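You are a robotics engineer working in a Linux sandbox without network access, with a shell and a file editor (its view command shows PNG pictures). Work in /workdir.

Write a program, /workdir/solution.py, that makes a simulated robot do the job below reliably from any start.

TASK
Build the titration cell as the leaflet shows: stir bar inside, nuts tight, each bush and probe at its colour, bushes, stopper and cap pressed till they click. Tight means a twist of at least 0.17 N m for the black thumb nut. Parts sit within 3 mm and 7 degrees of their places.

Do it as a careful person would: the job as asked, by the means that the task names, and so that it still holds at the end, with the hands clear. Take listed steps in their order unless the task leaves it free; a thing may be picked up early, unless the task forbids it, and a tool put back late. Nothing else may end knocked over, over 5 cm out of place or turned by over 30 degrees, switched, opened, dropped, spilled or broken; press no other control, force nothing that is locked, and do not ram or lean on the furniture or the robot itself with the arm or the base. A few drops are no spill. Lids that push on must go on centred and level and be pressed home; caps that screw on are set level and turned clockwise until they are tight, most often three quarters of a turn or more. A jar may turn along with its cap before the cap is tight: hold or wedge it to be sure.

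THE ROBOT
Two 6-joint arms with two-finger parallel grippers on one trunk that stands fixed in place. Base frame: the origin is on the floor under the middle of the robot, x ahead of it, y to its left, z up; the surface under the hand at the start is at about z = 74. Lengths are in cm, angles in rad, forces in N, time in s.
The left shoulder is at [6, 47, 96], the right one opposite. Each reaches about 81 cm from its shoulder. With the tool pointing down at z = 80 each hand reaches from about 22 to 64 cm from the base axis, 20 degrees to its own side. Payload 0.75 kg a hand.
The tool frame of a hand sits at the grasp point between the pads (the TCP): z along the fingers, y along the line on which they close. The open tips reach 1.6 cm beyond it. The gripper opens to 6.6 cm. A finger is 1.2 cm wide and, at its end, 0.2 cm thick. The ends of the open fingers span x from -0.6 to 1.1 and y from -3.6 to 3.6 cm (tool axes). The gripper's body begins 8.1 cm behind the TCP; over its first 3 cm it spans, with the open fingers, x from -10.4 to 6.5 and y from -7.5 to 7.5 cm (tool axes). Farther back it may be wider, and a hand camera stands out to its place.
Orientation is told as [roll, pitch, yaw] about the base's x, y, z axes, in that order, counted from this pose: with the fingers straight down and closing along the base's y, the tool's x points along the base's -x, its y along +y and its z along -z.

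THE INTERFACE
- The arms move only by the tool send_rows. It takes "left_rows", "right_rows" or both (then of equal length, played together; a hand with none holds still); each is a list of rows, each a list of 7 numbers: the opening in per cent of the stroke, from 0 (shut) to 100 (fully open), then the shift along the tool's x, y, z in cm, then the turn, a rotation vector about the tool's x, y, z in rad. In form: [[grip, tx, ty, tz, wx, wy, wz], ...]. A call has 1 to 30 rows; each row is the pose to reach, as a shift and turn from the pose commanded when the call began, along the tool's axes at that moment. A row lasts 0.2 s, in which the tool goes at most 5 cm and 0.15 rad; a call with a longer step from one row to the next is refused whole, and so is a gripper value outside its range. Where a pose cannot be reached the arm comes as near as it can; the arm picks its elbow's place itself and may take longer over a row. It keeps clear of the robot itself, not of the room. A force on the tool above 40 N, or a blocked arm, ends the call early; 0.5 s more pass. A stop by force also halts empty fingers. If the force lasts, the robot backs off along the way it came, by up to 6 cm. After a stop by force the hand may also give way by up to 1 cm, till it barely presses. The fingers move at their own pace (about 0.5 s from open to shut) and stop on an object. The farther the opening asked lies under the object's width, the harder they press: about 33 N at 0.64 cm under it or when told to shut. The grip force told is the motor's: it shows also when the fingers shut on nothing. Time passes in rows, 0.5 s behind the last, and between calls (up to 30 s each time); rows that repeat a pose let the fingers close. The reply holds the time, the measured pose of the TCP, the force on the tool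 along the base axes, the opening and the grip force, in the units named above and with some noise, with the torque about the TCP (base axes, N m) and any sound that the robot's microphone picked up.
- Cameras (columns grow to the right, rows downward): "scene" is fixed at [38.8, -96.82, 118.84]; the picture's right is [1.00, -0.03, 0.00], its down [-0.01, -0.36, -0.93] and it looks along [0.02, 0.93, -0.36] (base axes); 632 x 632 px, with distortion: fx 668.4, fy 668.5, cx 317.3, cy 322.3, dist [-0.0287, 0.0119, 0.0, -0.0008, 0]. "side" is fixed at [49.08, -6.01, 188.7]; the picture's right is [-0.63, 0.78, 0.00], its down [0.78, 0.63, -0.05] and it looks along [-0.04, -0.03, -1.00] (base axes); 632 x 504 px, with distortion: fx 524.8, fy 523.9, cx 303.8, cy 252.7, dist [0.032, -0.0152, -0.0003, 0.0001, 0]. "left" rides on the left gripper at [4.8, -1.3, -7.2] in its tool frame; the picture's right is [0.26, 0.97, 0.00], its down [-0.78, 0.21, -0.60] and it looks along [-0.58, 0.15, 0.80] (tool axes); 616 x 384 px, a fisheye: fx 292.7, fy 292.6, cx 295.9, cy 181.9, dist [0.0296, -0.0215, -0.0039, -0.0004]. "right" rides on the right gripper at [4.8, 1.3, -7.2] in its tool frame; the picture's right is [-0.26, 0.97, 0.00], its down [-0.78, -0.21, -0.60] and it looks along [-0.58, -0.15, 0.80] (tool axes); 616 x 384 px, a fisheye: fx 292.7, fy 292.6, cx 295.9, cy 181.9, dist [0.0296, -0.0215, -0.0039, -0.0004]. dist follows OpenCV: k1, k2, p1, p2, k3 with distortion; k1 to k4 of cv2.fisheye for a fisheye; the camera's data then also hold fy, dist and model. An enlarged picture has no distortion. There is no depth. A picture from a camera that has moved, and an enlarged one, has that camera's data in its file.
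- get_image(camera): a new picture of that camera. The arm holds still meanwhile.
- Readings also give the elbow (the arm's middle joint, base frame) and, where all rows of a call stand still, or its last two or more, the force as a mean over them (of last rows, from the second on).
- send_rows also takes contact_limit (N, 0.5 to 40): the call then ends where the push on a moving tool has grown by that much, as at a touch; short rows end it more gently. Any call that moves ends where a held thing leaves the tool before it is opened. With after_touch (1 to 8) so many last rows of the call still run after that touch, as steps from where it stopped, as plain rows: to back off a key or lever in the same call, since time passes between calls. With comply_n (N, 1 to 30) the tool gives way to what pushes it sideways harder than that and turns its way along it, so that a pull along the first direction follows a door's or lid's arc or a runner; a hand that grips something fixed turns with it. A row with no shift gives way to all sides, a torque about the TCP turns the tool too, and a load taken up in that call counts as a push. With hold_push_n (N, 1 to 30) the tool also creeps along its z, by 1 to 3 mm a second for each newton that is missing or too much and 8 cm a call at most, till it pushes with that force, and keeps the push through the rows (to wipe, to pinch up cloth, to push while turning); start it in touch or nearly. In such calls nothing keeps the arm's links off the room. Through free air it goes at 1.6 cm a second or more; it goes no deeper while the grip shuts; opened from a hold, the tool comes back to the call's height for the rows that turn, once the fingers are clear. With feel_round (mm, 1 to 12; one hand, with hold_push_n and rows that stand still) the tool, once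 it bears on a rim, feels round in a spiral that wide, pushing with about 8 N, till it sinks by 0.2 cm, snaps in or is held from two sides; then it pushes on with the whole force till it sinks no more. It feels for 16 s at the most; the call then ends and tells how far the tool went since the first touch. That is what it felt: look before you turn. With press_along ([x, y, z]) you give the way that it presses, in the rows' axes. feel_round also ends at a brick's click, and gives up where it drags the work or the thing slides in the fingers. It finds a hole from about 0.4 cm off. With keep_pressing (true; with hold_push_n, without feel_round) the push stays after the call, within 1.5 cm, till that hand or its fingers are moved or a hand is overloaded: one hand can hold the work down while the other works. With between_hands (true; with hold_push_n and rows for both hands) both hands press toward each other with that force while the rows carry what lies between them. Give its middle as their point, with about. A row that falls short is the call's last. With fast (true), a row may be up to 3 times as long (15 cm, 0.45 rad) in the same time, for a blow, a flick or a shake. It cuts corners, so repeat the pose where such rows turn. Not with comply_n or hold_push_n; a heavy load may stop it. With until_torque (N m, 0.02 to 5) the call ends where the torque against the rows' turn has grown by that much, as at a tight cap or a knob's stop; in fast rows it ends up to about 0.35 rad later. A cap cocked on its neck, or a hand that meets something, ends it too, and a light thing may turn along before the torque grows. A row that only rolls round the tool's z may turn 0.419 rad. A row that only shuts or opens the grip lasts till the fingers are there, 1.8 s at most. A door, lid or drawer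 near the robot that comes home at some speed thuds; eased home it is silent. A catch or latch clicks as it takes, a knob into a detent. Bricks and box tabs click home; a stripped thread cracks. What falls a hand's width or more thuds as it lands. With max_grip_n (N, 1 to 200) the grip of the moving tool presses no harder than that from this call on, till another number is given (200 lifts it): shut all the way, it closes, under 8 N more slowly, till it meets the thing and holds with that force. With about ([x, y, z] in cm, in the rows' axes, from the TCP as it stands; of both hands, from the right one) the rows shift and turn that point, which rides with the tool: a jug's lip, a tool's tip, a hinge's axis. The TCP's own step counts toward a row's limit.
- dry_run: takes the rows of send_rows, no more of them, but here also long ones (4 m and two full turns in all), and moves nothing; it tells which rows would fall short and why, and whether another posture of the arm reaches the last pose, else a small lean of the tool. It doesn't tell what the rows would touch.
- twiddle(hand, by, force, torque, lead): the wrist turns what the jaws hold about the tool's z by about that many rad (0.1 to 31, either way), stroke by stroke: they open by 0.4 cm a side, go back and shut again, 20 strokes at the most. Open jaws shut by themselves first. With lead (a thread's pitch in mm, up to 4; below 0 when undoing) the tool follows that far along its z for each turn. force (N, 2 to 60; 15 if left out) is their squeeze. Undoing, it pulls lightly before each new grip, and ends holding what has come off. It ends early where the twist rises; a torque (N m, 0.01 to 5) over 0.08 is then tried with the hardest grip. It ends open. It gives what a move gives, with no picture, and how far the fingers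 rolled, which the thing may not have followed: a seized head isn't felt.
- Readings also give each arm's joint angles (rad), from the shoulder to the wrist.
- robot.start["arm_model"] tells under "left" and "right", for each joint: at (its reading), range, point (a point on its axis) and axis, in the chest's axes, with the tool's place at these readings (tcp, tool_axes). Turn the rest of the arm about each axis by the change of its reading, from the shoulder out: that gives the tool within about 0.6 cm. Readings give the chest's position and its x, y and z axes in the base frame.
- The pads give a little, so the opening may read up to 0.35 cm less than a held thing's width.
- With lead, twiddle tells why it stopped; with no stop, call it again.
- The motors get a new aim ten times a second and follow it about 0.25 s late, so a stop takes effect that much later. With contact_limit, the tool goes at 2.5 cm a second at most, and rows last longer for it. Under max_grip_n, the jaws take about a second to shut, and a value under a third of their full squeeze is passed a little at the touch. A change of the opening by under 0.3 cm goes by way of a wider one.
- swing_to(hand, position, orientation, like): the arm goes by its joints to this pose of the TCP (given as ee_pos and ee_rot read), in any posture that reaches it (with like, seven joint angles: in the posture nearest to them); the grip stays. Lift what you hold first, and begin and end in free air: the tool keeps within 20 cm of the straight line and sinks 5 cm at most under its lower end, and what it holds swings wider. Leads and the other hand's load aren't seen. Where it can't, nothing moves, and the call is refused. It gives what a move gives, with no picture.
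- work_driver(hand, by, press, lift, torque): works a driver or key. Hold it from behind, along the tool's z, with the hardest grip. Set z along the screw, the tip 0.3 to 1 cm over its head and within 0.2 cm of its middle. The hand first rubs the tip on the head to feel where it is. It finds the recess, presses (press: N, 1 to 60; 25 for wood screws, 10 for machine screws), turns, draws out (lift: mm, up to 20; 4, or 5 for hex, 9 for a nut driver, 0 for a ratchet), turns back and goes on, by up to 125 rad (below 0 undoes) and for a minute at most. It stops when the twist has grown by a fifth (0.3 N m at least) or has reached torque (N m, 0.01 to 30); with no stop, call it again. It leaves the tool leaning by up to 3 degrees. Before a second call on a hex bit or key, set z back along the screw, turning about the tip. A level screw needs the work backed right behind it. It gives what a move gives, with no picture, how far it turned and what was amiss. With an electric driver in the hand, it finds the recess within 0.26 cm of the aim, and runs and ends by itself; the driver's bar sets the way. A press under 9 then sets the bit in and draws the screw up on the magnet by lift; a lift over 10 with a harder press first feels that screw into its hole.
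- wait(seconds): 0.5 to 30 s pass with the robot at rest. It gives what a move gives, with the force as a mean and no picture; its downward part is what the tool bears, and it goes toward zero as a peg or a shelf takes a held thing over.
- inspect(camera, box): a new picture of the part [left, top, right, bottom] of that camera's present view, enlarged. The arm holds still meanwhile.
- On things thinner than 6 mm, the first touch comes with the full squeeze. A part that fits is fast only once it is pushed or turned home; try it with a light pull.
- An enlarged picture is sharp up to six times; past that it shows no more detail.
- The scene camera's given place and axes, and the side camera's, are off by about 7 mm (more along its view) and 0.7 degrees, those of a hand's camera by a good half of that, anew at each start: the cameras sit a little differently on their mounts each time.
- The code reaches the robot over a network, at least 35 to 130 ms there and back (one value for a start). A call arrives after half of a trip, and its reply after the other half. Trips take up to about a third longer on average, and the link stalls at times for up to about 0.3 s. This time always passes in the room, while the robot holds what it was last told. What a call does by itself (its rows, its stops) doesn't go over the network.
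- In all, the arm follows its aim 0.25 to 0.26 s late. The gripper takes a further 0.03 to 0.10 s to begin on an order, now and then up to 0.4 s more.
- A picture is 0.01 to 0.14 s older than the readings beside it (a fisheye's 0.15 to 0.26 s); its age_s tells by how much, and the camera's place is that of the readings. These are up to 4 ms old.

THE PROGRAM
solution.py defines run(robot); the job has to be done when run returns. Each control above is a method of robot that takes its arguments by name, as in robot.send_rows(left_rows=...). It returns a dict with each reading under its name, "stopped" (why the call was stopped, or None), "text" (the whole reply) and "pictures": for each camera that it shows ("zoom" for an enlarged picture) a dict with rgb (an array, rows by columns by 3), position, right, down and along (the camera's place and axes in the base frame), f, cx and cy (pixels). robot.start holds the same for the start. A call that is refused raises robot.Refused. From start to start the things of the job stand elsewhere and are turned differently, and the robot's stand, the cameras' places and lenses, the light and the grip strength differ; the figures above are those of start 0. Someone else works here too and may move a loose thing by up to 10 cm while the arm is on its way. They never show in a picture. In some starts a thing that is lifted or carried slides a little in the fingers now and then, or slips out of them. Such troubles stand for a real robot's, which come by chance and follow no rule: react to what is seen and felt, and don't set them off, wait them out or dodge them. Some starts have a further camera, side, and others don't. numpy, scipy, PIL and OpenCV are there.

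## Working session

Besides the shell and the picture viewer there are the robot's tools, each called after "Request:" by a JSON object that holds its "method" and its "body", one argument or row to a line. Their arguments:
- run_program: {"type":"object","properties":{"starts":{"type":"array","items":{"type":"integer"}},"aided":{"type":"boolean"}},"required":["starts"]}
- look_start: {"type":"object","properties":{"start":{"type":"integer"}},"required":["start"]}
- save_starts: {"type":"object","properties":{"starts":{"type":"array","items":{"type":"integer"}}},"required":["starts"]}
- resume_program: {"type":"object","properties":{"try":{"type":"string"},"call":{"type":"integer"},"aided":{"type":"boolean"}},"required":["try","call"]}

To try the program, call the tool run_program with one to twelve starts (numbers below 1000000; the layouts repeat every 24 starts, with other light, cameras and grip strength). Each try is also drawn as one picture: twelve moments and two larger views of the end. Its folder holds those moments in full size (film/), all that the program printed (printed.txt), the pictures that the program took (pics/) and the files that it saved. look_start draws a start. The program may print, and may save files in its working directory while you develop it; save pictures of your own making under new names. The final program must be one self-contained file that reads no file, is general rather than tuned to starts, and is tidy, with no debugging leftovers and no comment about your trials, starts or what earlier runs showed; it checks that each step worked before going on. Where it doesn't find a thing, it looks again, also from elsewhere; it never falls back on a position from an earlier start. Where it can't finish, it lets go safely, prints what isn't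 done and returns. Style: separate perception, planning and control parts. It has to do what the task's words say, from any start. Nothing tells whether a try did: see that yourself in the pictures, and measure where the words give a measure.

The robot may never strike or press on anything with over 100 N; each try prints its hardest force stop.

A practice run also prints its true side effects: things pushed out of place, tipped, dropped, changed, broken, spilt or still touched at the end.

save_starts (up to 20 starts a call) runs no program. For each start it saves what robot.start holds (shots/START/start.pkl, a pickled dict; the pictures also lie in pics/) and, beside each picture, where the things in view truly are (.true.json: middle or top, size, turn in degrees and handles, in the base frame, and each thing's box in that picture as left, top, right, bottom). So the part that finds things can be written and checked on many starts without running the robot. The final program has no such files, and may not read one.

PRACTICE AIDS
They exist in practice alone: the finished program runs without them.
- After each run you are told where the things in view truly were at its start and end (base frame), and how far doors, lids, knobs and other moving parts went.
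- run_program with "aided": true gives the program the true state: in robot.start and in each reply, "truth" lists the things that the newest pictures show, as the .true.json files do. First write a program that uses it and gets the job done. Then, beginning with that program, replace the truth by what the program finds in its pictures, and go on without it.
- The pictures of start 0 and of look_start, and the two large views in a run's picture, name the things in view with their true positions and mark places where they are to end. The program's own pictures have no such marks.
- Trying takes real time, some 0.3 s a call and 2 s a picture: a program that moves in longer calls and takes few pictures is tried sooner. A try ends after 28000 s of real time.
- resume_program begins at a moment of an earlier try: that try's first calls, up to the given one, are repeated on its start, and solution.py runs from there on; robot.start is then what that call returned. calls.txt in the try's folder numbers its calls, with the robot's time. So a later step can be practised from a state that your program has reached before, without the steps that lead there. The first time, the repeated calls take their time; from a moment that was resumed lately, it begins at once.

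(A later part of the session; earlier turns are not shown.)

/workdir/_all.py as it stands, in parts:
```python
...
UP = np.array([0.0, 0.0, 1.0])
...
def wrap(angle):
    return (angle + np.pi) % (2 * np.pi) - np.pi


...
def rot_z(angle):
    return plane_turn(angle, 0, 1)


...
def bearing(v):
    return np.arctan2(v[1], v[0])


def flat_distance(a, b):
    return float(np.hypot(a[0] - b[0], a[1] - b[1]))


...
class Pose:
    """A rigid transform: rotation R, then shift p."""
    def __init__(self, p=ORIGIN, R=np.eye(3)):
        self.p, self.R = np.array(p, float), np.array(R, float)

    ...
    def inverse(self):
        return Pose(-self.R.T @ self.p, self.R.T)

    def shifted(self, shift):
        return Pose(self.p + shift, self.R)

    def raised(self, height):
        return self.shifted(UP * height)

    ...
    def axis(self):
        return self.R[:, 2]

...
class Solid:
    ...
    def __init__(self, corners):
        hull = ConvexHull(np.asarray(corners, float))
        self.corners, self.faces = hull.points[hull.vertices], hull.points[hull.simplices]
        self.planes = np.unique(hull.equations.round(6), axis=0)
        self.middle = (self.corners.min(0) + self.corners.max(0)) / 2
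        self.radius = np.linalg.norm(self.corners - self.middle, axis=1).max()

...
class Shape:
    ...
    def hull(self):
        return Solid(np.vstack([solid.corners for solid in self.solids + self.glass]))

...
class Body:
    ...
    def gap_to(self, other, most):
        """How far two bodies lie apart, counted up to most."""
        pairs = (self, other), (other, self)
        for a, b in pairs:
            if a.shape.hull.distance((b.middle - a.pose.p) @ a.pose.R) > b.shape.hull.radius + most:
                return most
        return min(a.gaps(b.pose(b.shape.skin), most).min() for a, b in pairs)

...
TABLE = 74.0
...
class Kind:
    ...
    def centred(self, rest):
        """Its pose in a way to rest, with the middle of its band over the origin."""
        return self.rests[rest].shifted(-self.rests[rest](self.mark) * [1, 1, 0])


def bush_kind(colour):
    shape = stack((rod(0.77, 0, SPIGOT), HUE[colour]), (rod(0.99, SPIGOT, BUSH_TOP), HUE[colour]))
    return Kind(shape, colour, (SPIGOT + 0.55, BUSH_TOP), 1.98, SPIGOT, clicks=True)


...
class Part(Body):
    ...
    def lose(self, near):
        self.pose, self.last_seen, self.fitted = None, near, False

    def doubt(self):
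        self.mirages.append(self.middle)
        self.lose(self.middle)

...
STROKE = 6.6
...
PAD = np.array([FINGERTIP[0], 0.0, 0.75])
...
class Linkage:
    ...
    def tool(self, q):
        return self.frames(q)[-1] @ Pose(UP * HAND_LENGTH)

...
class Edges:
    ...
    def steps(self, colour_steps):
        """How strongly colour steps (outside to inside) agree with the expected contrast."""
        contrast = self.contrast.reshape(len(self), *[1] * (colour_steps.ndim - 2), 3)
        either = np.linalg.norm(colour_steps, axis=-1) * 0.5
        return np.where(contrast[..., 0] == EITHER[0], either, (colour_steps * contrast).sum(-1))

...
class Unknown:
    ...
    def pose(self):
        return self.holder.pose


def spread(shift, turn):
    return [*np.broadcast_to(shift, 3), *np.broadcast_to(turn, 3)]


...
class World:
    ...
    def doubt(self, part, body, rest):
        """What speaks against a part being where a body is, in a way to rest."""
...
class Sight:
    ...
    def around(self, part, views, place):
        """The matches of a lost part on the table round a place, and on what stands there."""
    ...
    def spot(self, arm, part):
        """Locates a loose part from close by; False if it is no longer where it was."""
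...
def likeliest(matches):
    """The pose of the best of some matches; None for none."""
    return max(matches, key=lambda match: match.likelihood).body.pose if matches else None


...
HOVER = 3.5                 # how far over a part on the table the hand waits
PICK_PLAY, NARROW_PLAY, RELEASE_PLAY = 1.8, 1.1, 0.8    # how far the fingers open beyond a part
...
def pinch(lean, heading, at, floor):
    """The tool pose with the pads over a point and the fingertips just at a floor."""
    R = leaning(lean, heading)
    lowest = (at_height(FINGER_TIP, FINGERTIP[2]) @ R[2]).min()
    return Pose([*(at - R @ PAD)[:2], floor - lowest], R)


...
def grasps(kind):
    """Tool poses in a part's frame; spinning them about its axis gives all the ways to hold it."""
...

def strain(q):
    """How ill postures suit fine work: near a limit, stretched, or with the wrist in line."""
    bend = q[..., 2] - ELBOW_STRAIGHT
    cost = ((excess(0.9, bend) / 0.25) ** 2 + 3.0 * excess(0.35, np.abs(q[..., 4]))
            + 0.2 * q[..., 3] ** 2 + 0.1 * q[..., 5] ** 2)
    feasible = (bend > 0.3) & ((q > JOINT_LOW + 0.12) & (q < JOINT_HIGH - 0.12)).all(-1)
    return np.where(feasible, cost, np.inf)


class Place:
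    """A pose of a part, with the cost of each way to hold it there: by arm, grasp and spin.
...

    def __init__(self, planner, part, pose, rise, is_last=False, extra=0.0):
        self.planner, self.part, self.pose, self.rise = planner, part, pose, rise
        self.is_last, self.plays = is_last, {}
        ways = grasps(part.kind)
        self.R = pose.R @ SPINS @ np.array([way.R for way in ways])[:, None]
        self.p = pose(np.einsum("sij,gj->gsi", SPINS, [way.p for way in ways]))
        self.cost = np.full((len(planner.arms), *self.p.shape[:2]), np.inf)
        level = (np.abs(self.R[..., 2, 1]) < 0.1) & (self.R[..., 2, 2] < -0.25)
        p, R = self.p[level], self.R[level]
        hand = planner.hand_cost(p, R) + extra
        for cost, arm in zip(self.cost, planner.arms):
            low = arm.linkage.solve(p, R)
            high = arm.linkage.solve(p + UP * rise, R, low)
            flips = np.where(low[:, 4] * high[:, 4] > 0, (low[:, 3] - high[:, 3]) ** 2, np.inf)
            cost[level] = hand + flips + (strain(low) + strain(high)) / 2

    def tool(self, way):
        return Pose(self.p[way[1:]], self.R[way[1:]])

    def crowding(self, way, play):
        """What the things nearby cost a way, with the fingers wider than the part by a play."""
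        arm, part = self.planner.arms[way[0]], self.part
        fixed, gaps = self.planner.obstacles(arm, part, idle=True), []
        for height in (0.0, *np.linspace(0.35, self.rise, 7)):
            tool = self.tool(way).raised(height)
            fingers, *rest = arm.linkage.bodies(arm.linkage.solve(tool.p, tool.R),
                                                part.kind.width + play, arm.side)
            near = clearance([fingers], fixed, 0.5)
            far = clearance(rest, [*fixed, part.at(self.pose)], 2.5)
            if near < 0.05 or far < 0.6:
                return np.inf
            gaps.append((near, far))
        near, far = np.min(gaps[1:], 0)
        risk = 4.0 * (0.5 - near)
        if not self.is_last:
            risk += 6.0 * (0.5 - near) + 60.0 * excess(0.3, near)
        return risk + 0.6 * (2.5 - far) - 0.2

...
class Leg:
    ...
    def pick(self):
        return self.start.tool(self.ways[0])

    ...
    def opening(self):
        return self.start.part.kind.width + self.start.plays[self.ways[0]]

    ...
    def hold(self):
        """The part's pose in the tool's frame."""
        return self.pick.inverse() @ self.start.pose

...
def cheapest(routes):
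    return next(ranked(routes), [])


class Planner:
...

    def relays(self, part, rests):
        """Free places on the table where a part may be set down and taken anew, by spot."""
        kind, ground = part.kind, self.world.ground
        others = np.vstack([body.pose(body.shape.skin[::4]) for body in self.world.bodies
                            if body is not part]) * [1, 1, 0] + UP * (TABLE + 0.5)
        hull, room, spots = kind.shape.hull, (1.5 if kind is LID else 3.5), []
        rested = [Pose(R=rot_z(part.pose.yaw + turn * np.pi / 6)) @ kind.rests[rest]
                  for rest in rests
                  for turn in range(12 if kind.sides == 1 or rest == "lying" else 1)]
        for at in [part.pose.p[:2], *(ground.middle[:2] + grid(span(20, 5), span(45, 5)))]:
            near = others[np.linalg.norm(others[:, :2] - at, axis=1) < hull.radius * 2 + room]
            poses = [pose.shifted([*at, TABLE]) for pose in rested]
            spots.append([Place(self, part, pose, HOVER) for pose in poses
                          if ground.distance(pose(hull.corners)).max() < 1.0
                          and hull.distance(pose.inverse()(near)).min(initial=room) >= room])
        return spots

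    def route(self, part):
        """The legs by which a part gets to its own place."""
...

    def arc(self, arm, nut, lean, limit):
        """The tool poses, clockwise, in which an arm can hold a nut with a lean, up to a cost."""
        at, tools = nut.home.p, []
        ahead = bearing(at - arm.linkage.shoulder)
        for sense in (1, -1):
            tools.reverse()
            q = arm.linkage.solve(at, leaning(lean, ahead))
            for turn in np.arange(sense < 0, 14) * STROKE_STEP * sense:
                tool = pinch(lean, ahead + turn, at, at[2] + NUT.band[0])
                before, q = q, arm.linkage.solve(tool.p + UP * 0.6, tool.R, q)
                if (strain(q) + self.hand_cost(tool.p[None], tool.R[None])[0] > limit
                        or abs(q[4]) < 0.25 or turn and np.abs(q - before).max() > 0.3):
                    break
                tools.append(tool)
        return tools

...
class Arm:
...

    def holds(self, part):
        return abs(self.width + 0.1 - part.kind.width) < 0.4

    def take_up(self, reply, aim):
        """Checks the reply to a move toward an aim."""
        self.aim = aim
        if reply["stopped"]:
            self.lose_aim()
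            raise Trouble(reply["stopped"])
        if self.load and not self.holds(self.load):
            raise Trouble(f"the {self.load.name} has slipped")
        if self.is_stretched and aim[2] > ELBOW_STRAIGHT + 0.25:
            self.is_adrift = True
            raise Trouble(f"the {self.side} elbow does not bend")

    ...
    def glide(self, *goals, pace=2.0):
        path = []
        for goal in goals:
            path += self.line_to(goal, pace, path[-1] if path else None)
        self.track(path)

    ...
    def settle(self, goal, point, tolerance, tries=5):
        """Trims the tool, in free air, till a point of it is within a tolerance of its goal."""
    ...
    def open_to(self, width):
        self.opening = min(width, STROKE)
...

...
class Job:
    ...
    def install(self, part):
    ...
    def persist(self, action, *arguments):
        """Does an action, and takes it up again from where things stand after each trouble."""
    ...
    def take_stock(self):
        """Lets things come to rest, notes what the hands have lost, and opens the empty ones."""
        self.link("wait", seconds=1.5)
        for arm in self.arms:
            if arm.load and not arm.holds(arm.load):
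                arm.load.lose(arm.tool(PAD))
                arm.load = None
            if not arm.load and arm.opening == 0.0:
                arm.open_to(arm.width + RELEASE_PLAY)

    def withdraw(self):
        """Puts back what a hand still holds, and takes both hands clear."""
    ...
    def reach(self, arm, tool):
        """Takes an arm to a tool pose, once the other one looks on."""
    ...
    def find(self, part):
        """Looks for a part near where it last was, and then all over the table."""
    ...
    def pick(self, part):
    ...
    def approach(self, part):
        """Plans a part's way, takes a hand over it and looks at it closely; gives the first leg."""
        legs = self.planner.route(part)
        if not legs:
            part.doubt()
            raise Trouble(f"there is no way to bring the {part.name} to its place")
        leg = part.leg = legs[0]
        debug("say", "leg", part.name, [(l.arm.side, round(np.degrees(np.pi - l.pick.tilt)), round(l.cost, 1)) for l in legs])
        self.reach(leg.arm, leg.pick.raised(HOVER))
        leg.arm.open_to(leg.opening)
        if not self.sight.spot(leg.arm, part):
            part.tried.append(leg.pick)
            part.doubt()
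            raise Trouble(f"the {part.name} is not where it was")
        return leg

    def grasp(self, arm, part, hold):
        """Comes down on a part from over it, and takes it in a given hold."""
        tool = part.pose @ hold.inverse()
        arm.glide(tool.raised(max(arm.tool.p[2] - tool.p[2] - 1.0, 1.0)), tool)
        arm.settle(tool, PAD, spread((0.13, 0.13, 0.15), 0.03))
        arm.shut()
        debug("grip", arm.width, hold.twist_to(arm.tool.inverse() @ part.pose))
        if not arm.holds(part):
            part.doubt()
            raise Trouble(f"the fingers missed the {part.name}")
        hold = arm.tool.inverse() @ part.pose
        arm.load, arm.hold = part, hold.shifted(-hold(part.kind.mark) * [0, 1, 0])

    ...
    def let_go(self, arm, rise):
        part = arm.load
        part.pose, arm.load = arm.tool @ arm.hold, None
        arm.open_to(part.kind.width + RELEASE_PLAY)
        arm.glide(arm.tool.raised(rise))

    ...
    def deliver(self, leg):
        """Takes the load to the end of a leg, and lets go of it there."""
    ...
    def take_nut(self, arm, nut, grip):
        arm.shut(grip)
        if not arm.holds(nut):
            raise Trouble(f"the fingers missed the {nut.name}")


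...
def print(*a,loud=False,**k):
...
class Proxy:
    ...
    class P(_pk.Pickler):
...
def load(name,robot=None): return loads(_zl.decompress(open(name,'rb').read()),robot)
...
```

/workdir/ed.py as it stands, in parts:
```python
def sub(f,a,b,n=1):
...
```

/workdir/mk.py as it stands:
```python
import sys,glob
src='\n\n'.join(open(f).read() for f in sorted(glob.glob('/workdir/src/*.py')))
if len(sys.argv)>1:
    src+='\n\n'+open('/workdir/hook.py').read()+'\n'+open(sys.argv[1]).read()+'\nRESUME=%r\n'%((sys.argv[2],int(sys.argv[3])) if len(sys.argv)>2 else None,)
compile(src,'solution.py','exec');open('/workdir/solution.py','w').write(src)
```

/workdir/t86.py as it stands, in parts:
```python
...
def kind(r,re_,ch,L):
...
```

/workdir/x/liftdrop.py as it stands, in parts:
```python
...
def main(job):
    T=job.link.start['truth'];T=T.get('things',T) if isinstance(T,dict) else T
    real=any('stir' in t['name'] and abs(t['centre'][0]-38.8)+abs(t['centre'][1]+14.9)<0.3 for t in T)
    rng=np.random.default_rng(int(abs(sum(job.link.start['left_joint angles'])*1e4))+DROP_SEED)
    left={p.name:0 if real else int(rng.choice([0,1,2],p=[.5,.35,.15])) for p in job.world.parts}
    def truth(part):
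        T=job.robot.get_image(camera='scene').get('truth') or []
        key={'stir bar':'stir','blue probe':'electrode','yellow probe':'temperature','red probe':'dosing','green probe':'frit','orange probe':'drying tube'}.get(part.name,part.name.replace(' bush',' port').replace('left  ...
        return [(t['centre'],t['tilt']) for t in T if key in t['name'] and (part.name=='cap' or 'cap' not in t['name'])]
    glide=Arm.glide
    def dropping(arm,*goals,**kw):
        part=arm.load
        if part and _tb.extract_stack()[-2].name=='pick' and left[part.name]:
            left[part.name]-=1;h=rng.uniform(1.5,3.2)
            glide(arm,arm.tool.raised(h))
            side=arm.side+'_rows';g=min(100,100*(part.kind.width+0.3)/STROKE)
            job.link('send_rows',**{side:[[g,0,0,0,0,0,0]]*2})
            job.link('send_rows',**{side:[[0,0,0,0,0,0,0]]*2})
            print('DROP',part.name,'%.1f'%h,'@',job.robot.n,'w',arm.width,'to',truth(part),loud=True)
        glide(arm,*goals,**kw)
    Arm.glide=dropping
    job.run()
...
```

```bash
cd /workdir && export OMP_NUM_THREADS=1 && cat ed.py && grep -n "holds\|kind.width\|kind.mark" src/*.py && cat > e3.py <<'EOF'
from ed import sub
sub('b','''        return self.rests[rest].shifted(-self.rests[rest](self.mark) * [1, 1, 0])
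''','''        return self.rests[rest].shifted(-self.rests[rest](self.mark) * [1, 1, 0])

    def pinched(self, hold):
        """For its pose in tool axes: its width between the pads, and its point midway."""
        endwise = abs(hold.axis[1]) > 0.5
        return (self.length, UP * self.length / 2) if endwise else (self.width, self.mark)
''')
sub('f','''def strain(q):''','''def cramped_grasps(kind):
    """Tool poses in the frame of a lying part that take it off its middle, or by its ends."""
    rest, ends = kind.rests["lying"], kind.length < STROKE - PICK_PLAY
    spots = [(kind.mark + UP * along, 0.0) for along in (-0.6, -0.3, 0.3)]
    return [rest.inverse() @ pinch(lean, heading + back, rest(at), 0.15)
            for at, heading in spots + [(UP * kind.length / 2, np.pi / 2)] * int(ends)
            for lean in np.radians([0, 15, 30, 45]) for back in (0.0, np.pi)]


def strain(q):''')
sub('f','''    def __init__(self, planner, part, pose, rise, is_last=False, extra=0.0):
        self.planner, self.part, self.pose, self.rise = planner, part, pose, rise
        self.is_last, self.plays = is_last, {}
        ways = grasps(part.kind)
''','''    def __init__(self, planner, part, pose, rise, ways=None, is_last=False, extra=0.0):
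        self.planner, self.part, self.pose, self.rise = planner, part, pose, rise
        self.is_last, self.plays = is_last, {}
        ways = ways or grasps(part.kind)
''')
sub('f','''        return Pose(self.p[way[1:]], self.R[way[1:]])
''','''        return Pose(self.p[way[1:]], self.R[way[1:]])

    def width(self, way):
        return self.part.kind.pinched(self.tool(way).inverse() @ self.pose)[0]
''')
sub('f','''                                                part.kind.width + play, arm.side)''','''                                                self.width(way) + play, arm.side)''')
sub('f','''        return self.start.part.kind.width + self.start.plays[self.ways[0]]''','''        return self.start.width(self.ways[0]) + self.start.plays[self.ways[0]]''')
sub('f','''    def relays(self, part, rests):''','''    def relays(self, part, rests, ways=None):''')
sub('f','''            spots.append([Place(self, part, pose, HOVER) for pose in poses''','''            spots.append([Place(self, part, pose, HOVER, ways) for pose in poses''')
sub('f','''    def arc(self, arm, nut, lean, limit):''','''    def way_out(self, part):
        """The leg that takes a part which has come to lie against something to a free place."""
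        if abs(part.pose.axis[2]) > 0.5:
            return []
        ways = cramped_grasps(part.kind)
        start = Place(self, part, part.pose, HOVER, ways)
        return cheapest([[start, relay] for spot in self.relays(part, ["lying"], ways)
                         for relay in spot])

    def arc(self, arm, nut, lean, limit):''')
sub('g','''    def holds(self, part):
        return abs(self.width + 0.1 - part.kind.width) < 0.4
''','''    def grips(self, width):
        return abs(self.width + 0.1 - width) < 0.4

    @property
    def load_width(self):
        return self.load.kind.pinched(self.hold)[0]

    @property
    def has_lost_load(self):
        return self.load is not None and not self.grips(self.load_width)
''')
sub('g','''        if self.load and not self.holds(self.load):''','''        if self.has_lost_load:''')
sub('h','''            if arm.load and not arm.holds(arm.load):''','''            if arm.has_lost_load:''')
sub('h','''        legs = self.planner.route(part)
''','''        legs = self.planner.route(part) or self.planner.way_out(part)
''')
sub('h','''        if not arm.holds(part):
            part.doubt()''','''        width, midway = part.kind.pinched(hold)
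        if not arm.grips(width):
            part.doubt()''')
sub('h','''hold.shifted(-hold(part.kind.mark) * [0, 1, 0])''','''hold.shifted(-hold(midway) * [0, 1, 0])''')
sub('h','''        part = arm.load
        part.pose, arm.load = arm.tool @ arm.hold, None
        arm.open_to(part.kind.width + RELEASE_PLAY)
''','''        width = arm.load_width
        arm.load.pose, arm.load = arm.tool @ arm.hold, None
        arm.open_to(width + RELEASE_PLAY)
''')
sub('h','''        if not arm.holds(nut):''','''        if not arm.grips(nut.kind.width):''')
EOF
python3 e3.py && cat > t99.py <<'EOF'
from dev import *
import time
for f in sys.argv[1:]:
    job=load(f);part,place=job.sought
    found=job.sight.around(part,job.views,place)
    part.pose=likeliest(found)
    print(part.name,part.middle,part.pose.axis,'cell',job.world.cell.pose.p)
    for fn in (job.planner.route,job.planner.way_out):
        t=time.time();legs=fn(part)
        print([(l.arm.side,round(np.degrees(np.pi-l.pick.tilt)),round(float(l.cost),1),round(float(l.opening),1),l.end.pose.p.round(1).tolist(),round(l.end.pose.tilt,1)) for l in legs],time.time()-t)
    for b in job.world.bodies:
        if b is not part and b.pose is not None and flat_distance(b.middle,part.middle)<12: print('  near',b.name,b.middle,np.degrees(b.pose.yaw),'gap',part.gap_to(b,9))
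EOF
python3 t99.py runs/051_start284/find_0879.bin runs/051_start284/find_0888.bin runs/051_start287/find_0872.bin
```

```text
def sub(f,a,b,n=1):
    f=f if '/' in f or f.endswith('.py') else __import__('glob').glob(f'/workdir/src/{f}_*.py')[0]
    s=open(f).read();assert s.count(a)>=1,(f,a);open(f,'w').write(s.replace(a,b) if n==0 else s.replace(a,b,n))
src/a_geometry.py:203:    An edge sample holds its point, its tangent, the normals of the two faces that meet in
src/d_vision.py:219:    A tie (a, b, expected, deviations) holds unknown b near a pose expected in the frame of a.
src/e_perception.py:299:            corners, yaws = circle(kind.width / 2, 12), [0.0]
src/e_perception.py:305:            if self.world.is_free(poses[0](kind.mark)):
src/e_perception.py:479:            sweep(views, body, covers, ways, size, body.pose(part.kind.mark))
src/f_planning.py:42:        found += [rest.inverse() @ pinch(lean, heading, rest(kind.mark + UP * along), 0.15)
src/f_planning.py:93:                                                part.kind.width + play, arm.side)
src/f_planning.py:140:        return self.start.part.kind.width + self.start.plays[self.ways[0]]
src/g_control.py:75:    def holds(self, part):
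src/g_control.py:76:        return abs(self.width + 0.1 - part.kind.width) < 0.4
src/g_control.py:84:        if self.load and not self.holds(self.load):
src/g_control.py:112:        """The tool pose that holds the load a height over its seat."""
src/h_job.py:83:            if arm.load and not arm.holds(arm.load):
src/h_job.py:90:        """Puts back what a hand still holds, and takes both hands clear."""
src/h_job.py:254:        if not arm.holds(part):
src/h_job.py:258:        arm.load, arm.hold = part, hold.shifted(-hold(part.kind.mark) * [0, 1, 0])
src/h_job.py:268:        arm.open_to(part.kind.width + RELEASE_PLAY)
src/h_job.py:312:                arm.open_to(part.kind.width + RELEASE_PLAY)
src/h_job.py:441:        if not arm.holds(nut):
    match stopper 0.55@34.2,-21.3,74.8 0.43@34.6,-21.6,75.5 0.36@35.0,-21.3,75.5
stopper [ 34.22 -21.25  74.79] [ 1.   -0.09  0.  ] cell [52.96 -4.71 74.  ]
[('right', 0, 7.5, 3.4, [33.6, -14.2, 74.8], 1.6), ('right', 10, 2.7, 3.4, [33.6, -14.2, 74.8], 1.6), ('right', 35, 4.0, 3.4, [53.0, -4.7, 85.6], 0.0)] 3.885105609893799
[('right', 15, 2.7, 3.4, [33.6, 0.8, 74.8], 1.6)] 0.6908893585205078
  near cap [ 34.83 -27.55  74.65] 6.054103415992361e-07 gap 4.291619686908997
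  near block [ 38.15 -21.81  75.1 ] 90.5555688782282 gap 0.36820412339724085
    match stopper 0.78@34.4,-21.0,74.8 0.60@34.1,-20.7,75.5
stopper [ 34.39 -21.03  74.79] [ 0.91 -0.42 -0.  ] cell [52.96 -4.71 74.  ]
[] 1.0856750011444092
[('right', 15, 18.7, 3.4, [33.6, -14.2, 74.8], 1.6)] 1.2698974609375
  near cap [ 34.83 -27.55  74.65] 6.054103415992361e-07 gap 3.825116096155546
  near block [ 38.15 -21.81  75.1 ] 90.5555688782282 gap 0.11371829514192333
    match stopper 0.80@31.9,-14.8,74.8 0.45@31.9,-15.4,75.5
stopper [ 31.95 -14.77  74.79] [-0.03 -1.   -0.  ] cell [43.1   0.16 74.  ]
[] 2.2980690002441406
[('right', 15, 2.8, 4.8, [40.6, -25.8, 74.8], 1.6)] 1.0224032402038574
  near block [ 28.14 -16.85  75.1 ] 0.13875999987060375 gap 0.9744570965663656
```

```bash
cd /workdir && cat > x/cramped.py <<'EOF'
VERBOSE={'grip'}
def main(job):
    part=job.sought[0];job.views=None;part.mirages=[];part.pose=None
    job.install(part);job.withdraw()
    print('DONE',job.undone.get(part.name),loud=True)
EOF
(echo "STATE='/workdir/runs/051_start284/find_0879.bin'"; cat x/cramped.py) > x/_c.py && python3 mk.py x/_c.py 051_start284 879
```

```text
(no output)
```

Request:
{"method": "resume_program", "body": {
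  "try": "051_start284",
  "call": 879,
  "aided": true
}}

```text
start 284: the program ran to its end; ended at 1411 s after 51 calls; force stops 0; side effects: none; picture: runs/052_start284/film.png
truly, at the start (base frame, cm): long stir bar middle [42.2, 1.4, 74.5], turned -66.0 degrees; cell lid middle [61.1, 18.4, 75.5], turned -90.0 degrees; blue electrode middle [57.4, -27.8, 79.8], turned -73.0 degrees; yellow temperature probe middle [51.9, -26.9, 79.4], turned -73.0 degrees; red dosing tip middle [53.4, -31.7, 79.6], turned -73.0 degrees; green gas frit middle [55.9, -23.1, 79.4], turned -73.0 degrees; orange drying tube middle [58.9, -32.6, 81.3], turned -73.0 degrees; black thumb nut middle [38.2, 24.2, 74.7], turned -157.0 degrees; black thumb nut middle [41.2, 16.5, 74.7], turned -132.0 degrees; blue port bush middle [34.2, 11.3, 75.1], turned -148.0 degrees; yellow port bush middle [52.7, 8.1, 75.1], turned 115.0 degrees; red port bush middle [40.1, -9.1, 75.1], turned -75.0 degrees; green port bush middle [44.6, -32.0, 75.1], turned 34.0 degrees; orange port bush middle [44.3, 9.1, 75.1], turned 135.0 degrees; orange drying tube cap middle [34.6, -27.6, 74.6], turned 13.0 degrees; purple stopper middle [31.9, -19.7, 75.5], turned 26.0 degrees
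truly, at the end (base frame, cm): long stir bar middle [53.1, -5.4, 78.3], turned -90.0 degrees; cell lid middle [53.0, -5.0, 85.5], turned -90.0 degrees; blue electrode middle [57.4, -27.8, 79.8], turned -73.0 degrees; yellow temperature probe middle [51.9, -26.9, 79.4], turned -73.0 degrees; red dosing tip middle [53.4, -31.7, 79.6], turned -73.0 degrees; green gas frit middle [55.9, -23.1, 79.4], turned -73.0 degrees; orange drying tube middle [58.9, -32.6, 81.3], turned -73.0 degrees; black thumb nut middle [54.4, -12.8, 85.8], turned 22.0 degrees; black thumb nut middle [54.4, 2.8, 85.7], turned 100.0 degrees; blue port bush middle [56.3, -5.0, 85.1], turned 128.0 degrees; yellow port bush middle [53.9, -8.1, 85.1], turned 115.0 degrees; red port bush middle [50.3, -6.9, 85.1], turned -74.0 degrees; green port bush middle [50.3, -3.0, 85.1], turned 20.0 degrees; orange port bush middle [54.0, -1.9, 85.1], turned 135.0 degrees; orange drying tube cap middle [34.6, -27.6, 74.6], turned 13.0 degrees; purple stopper middle [53.0, -5.0, 87.1], turned -5.0 degrees
DONE None
end 925 t=1095 08:50:36
```

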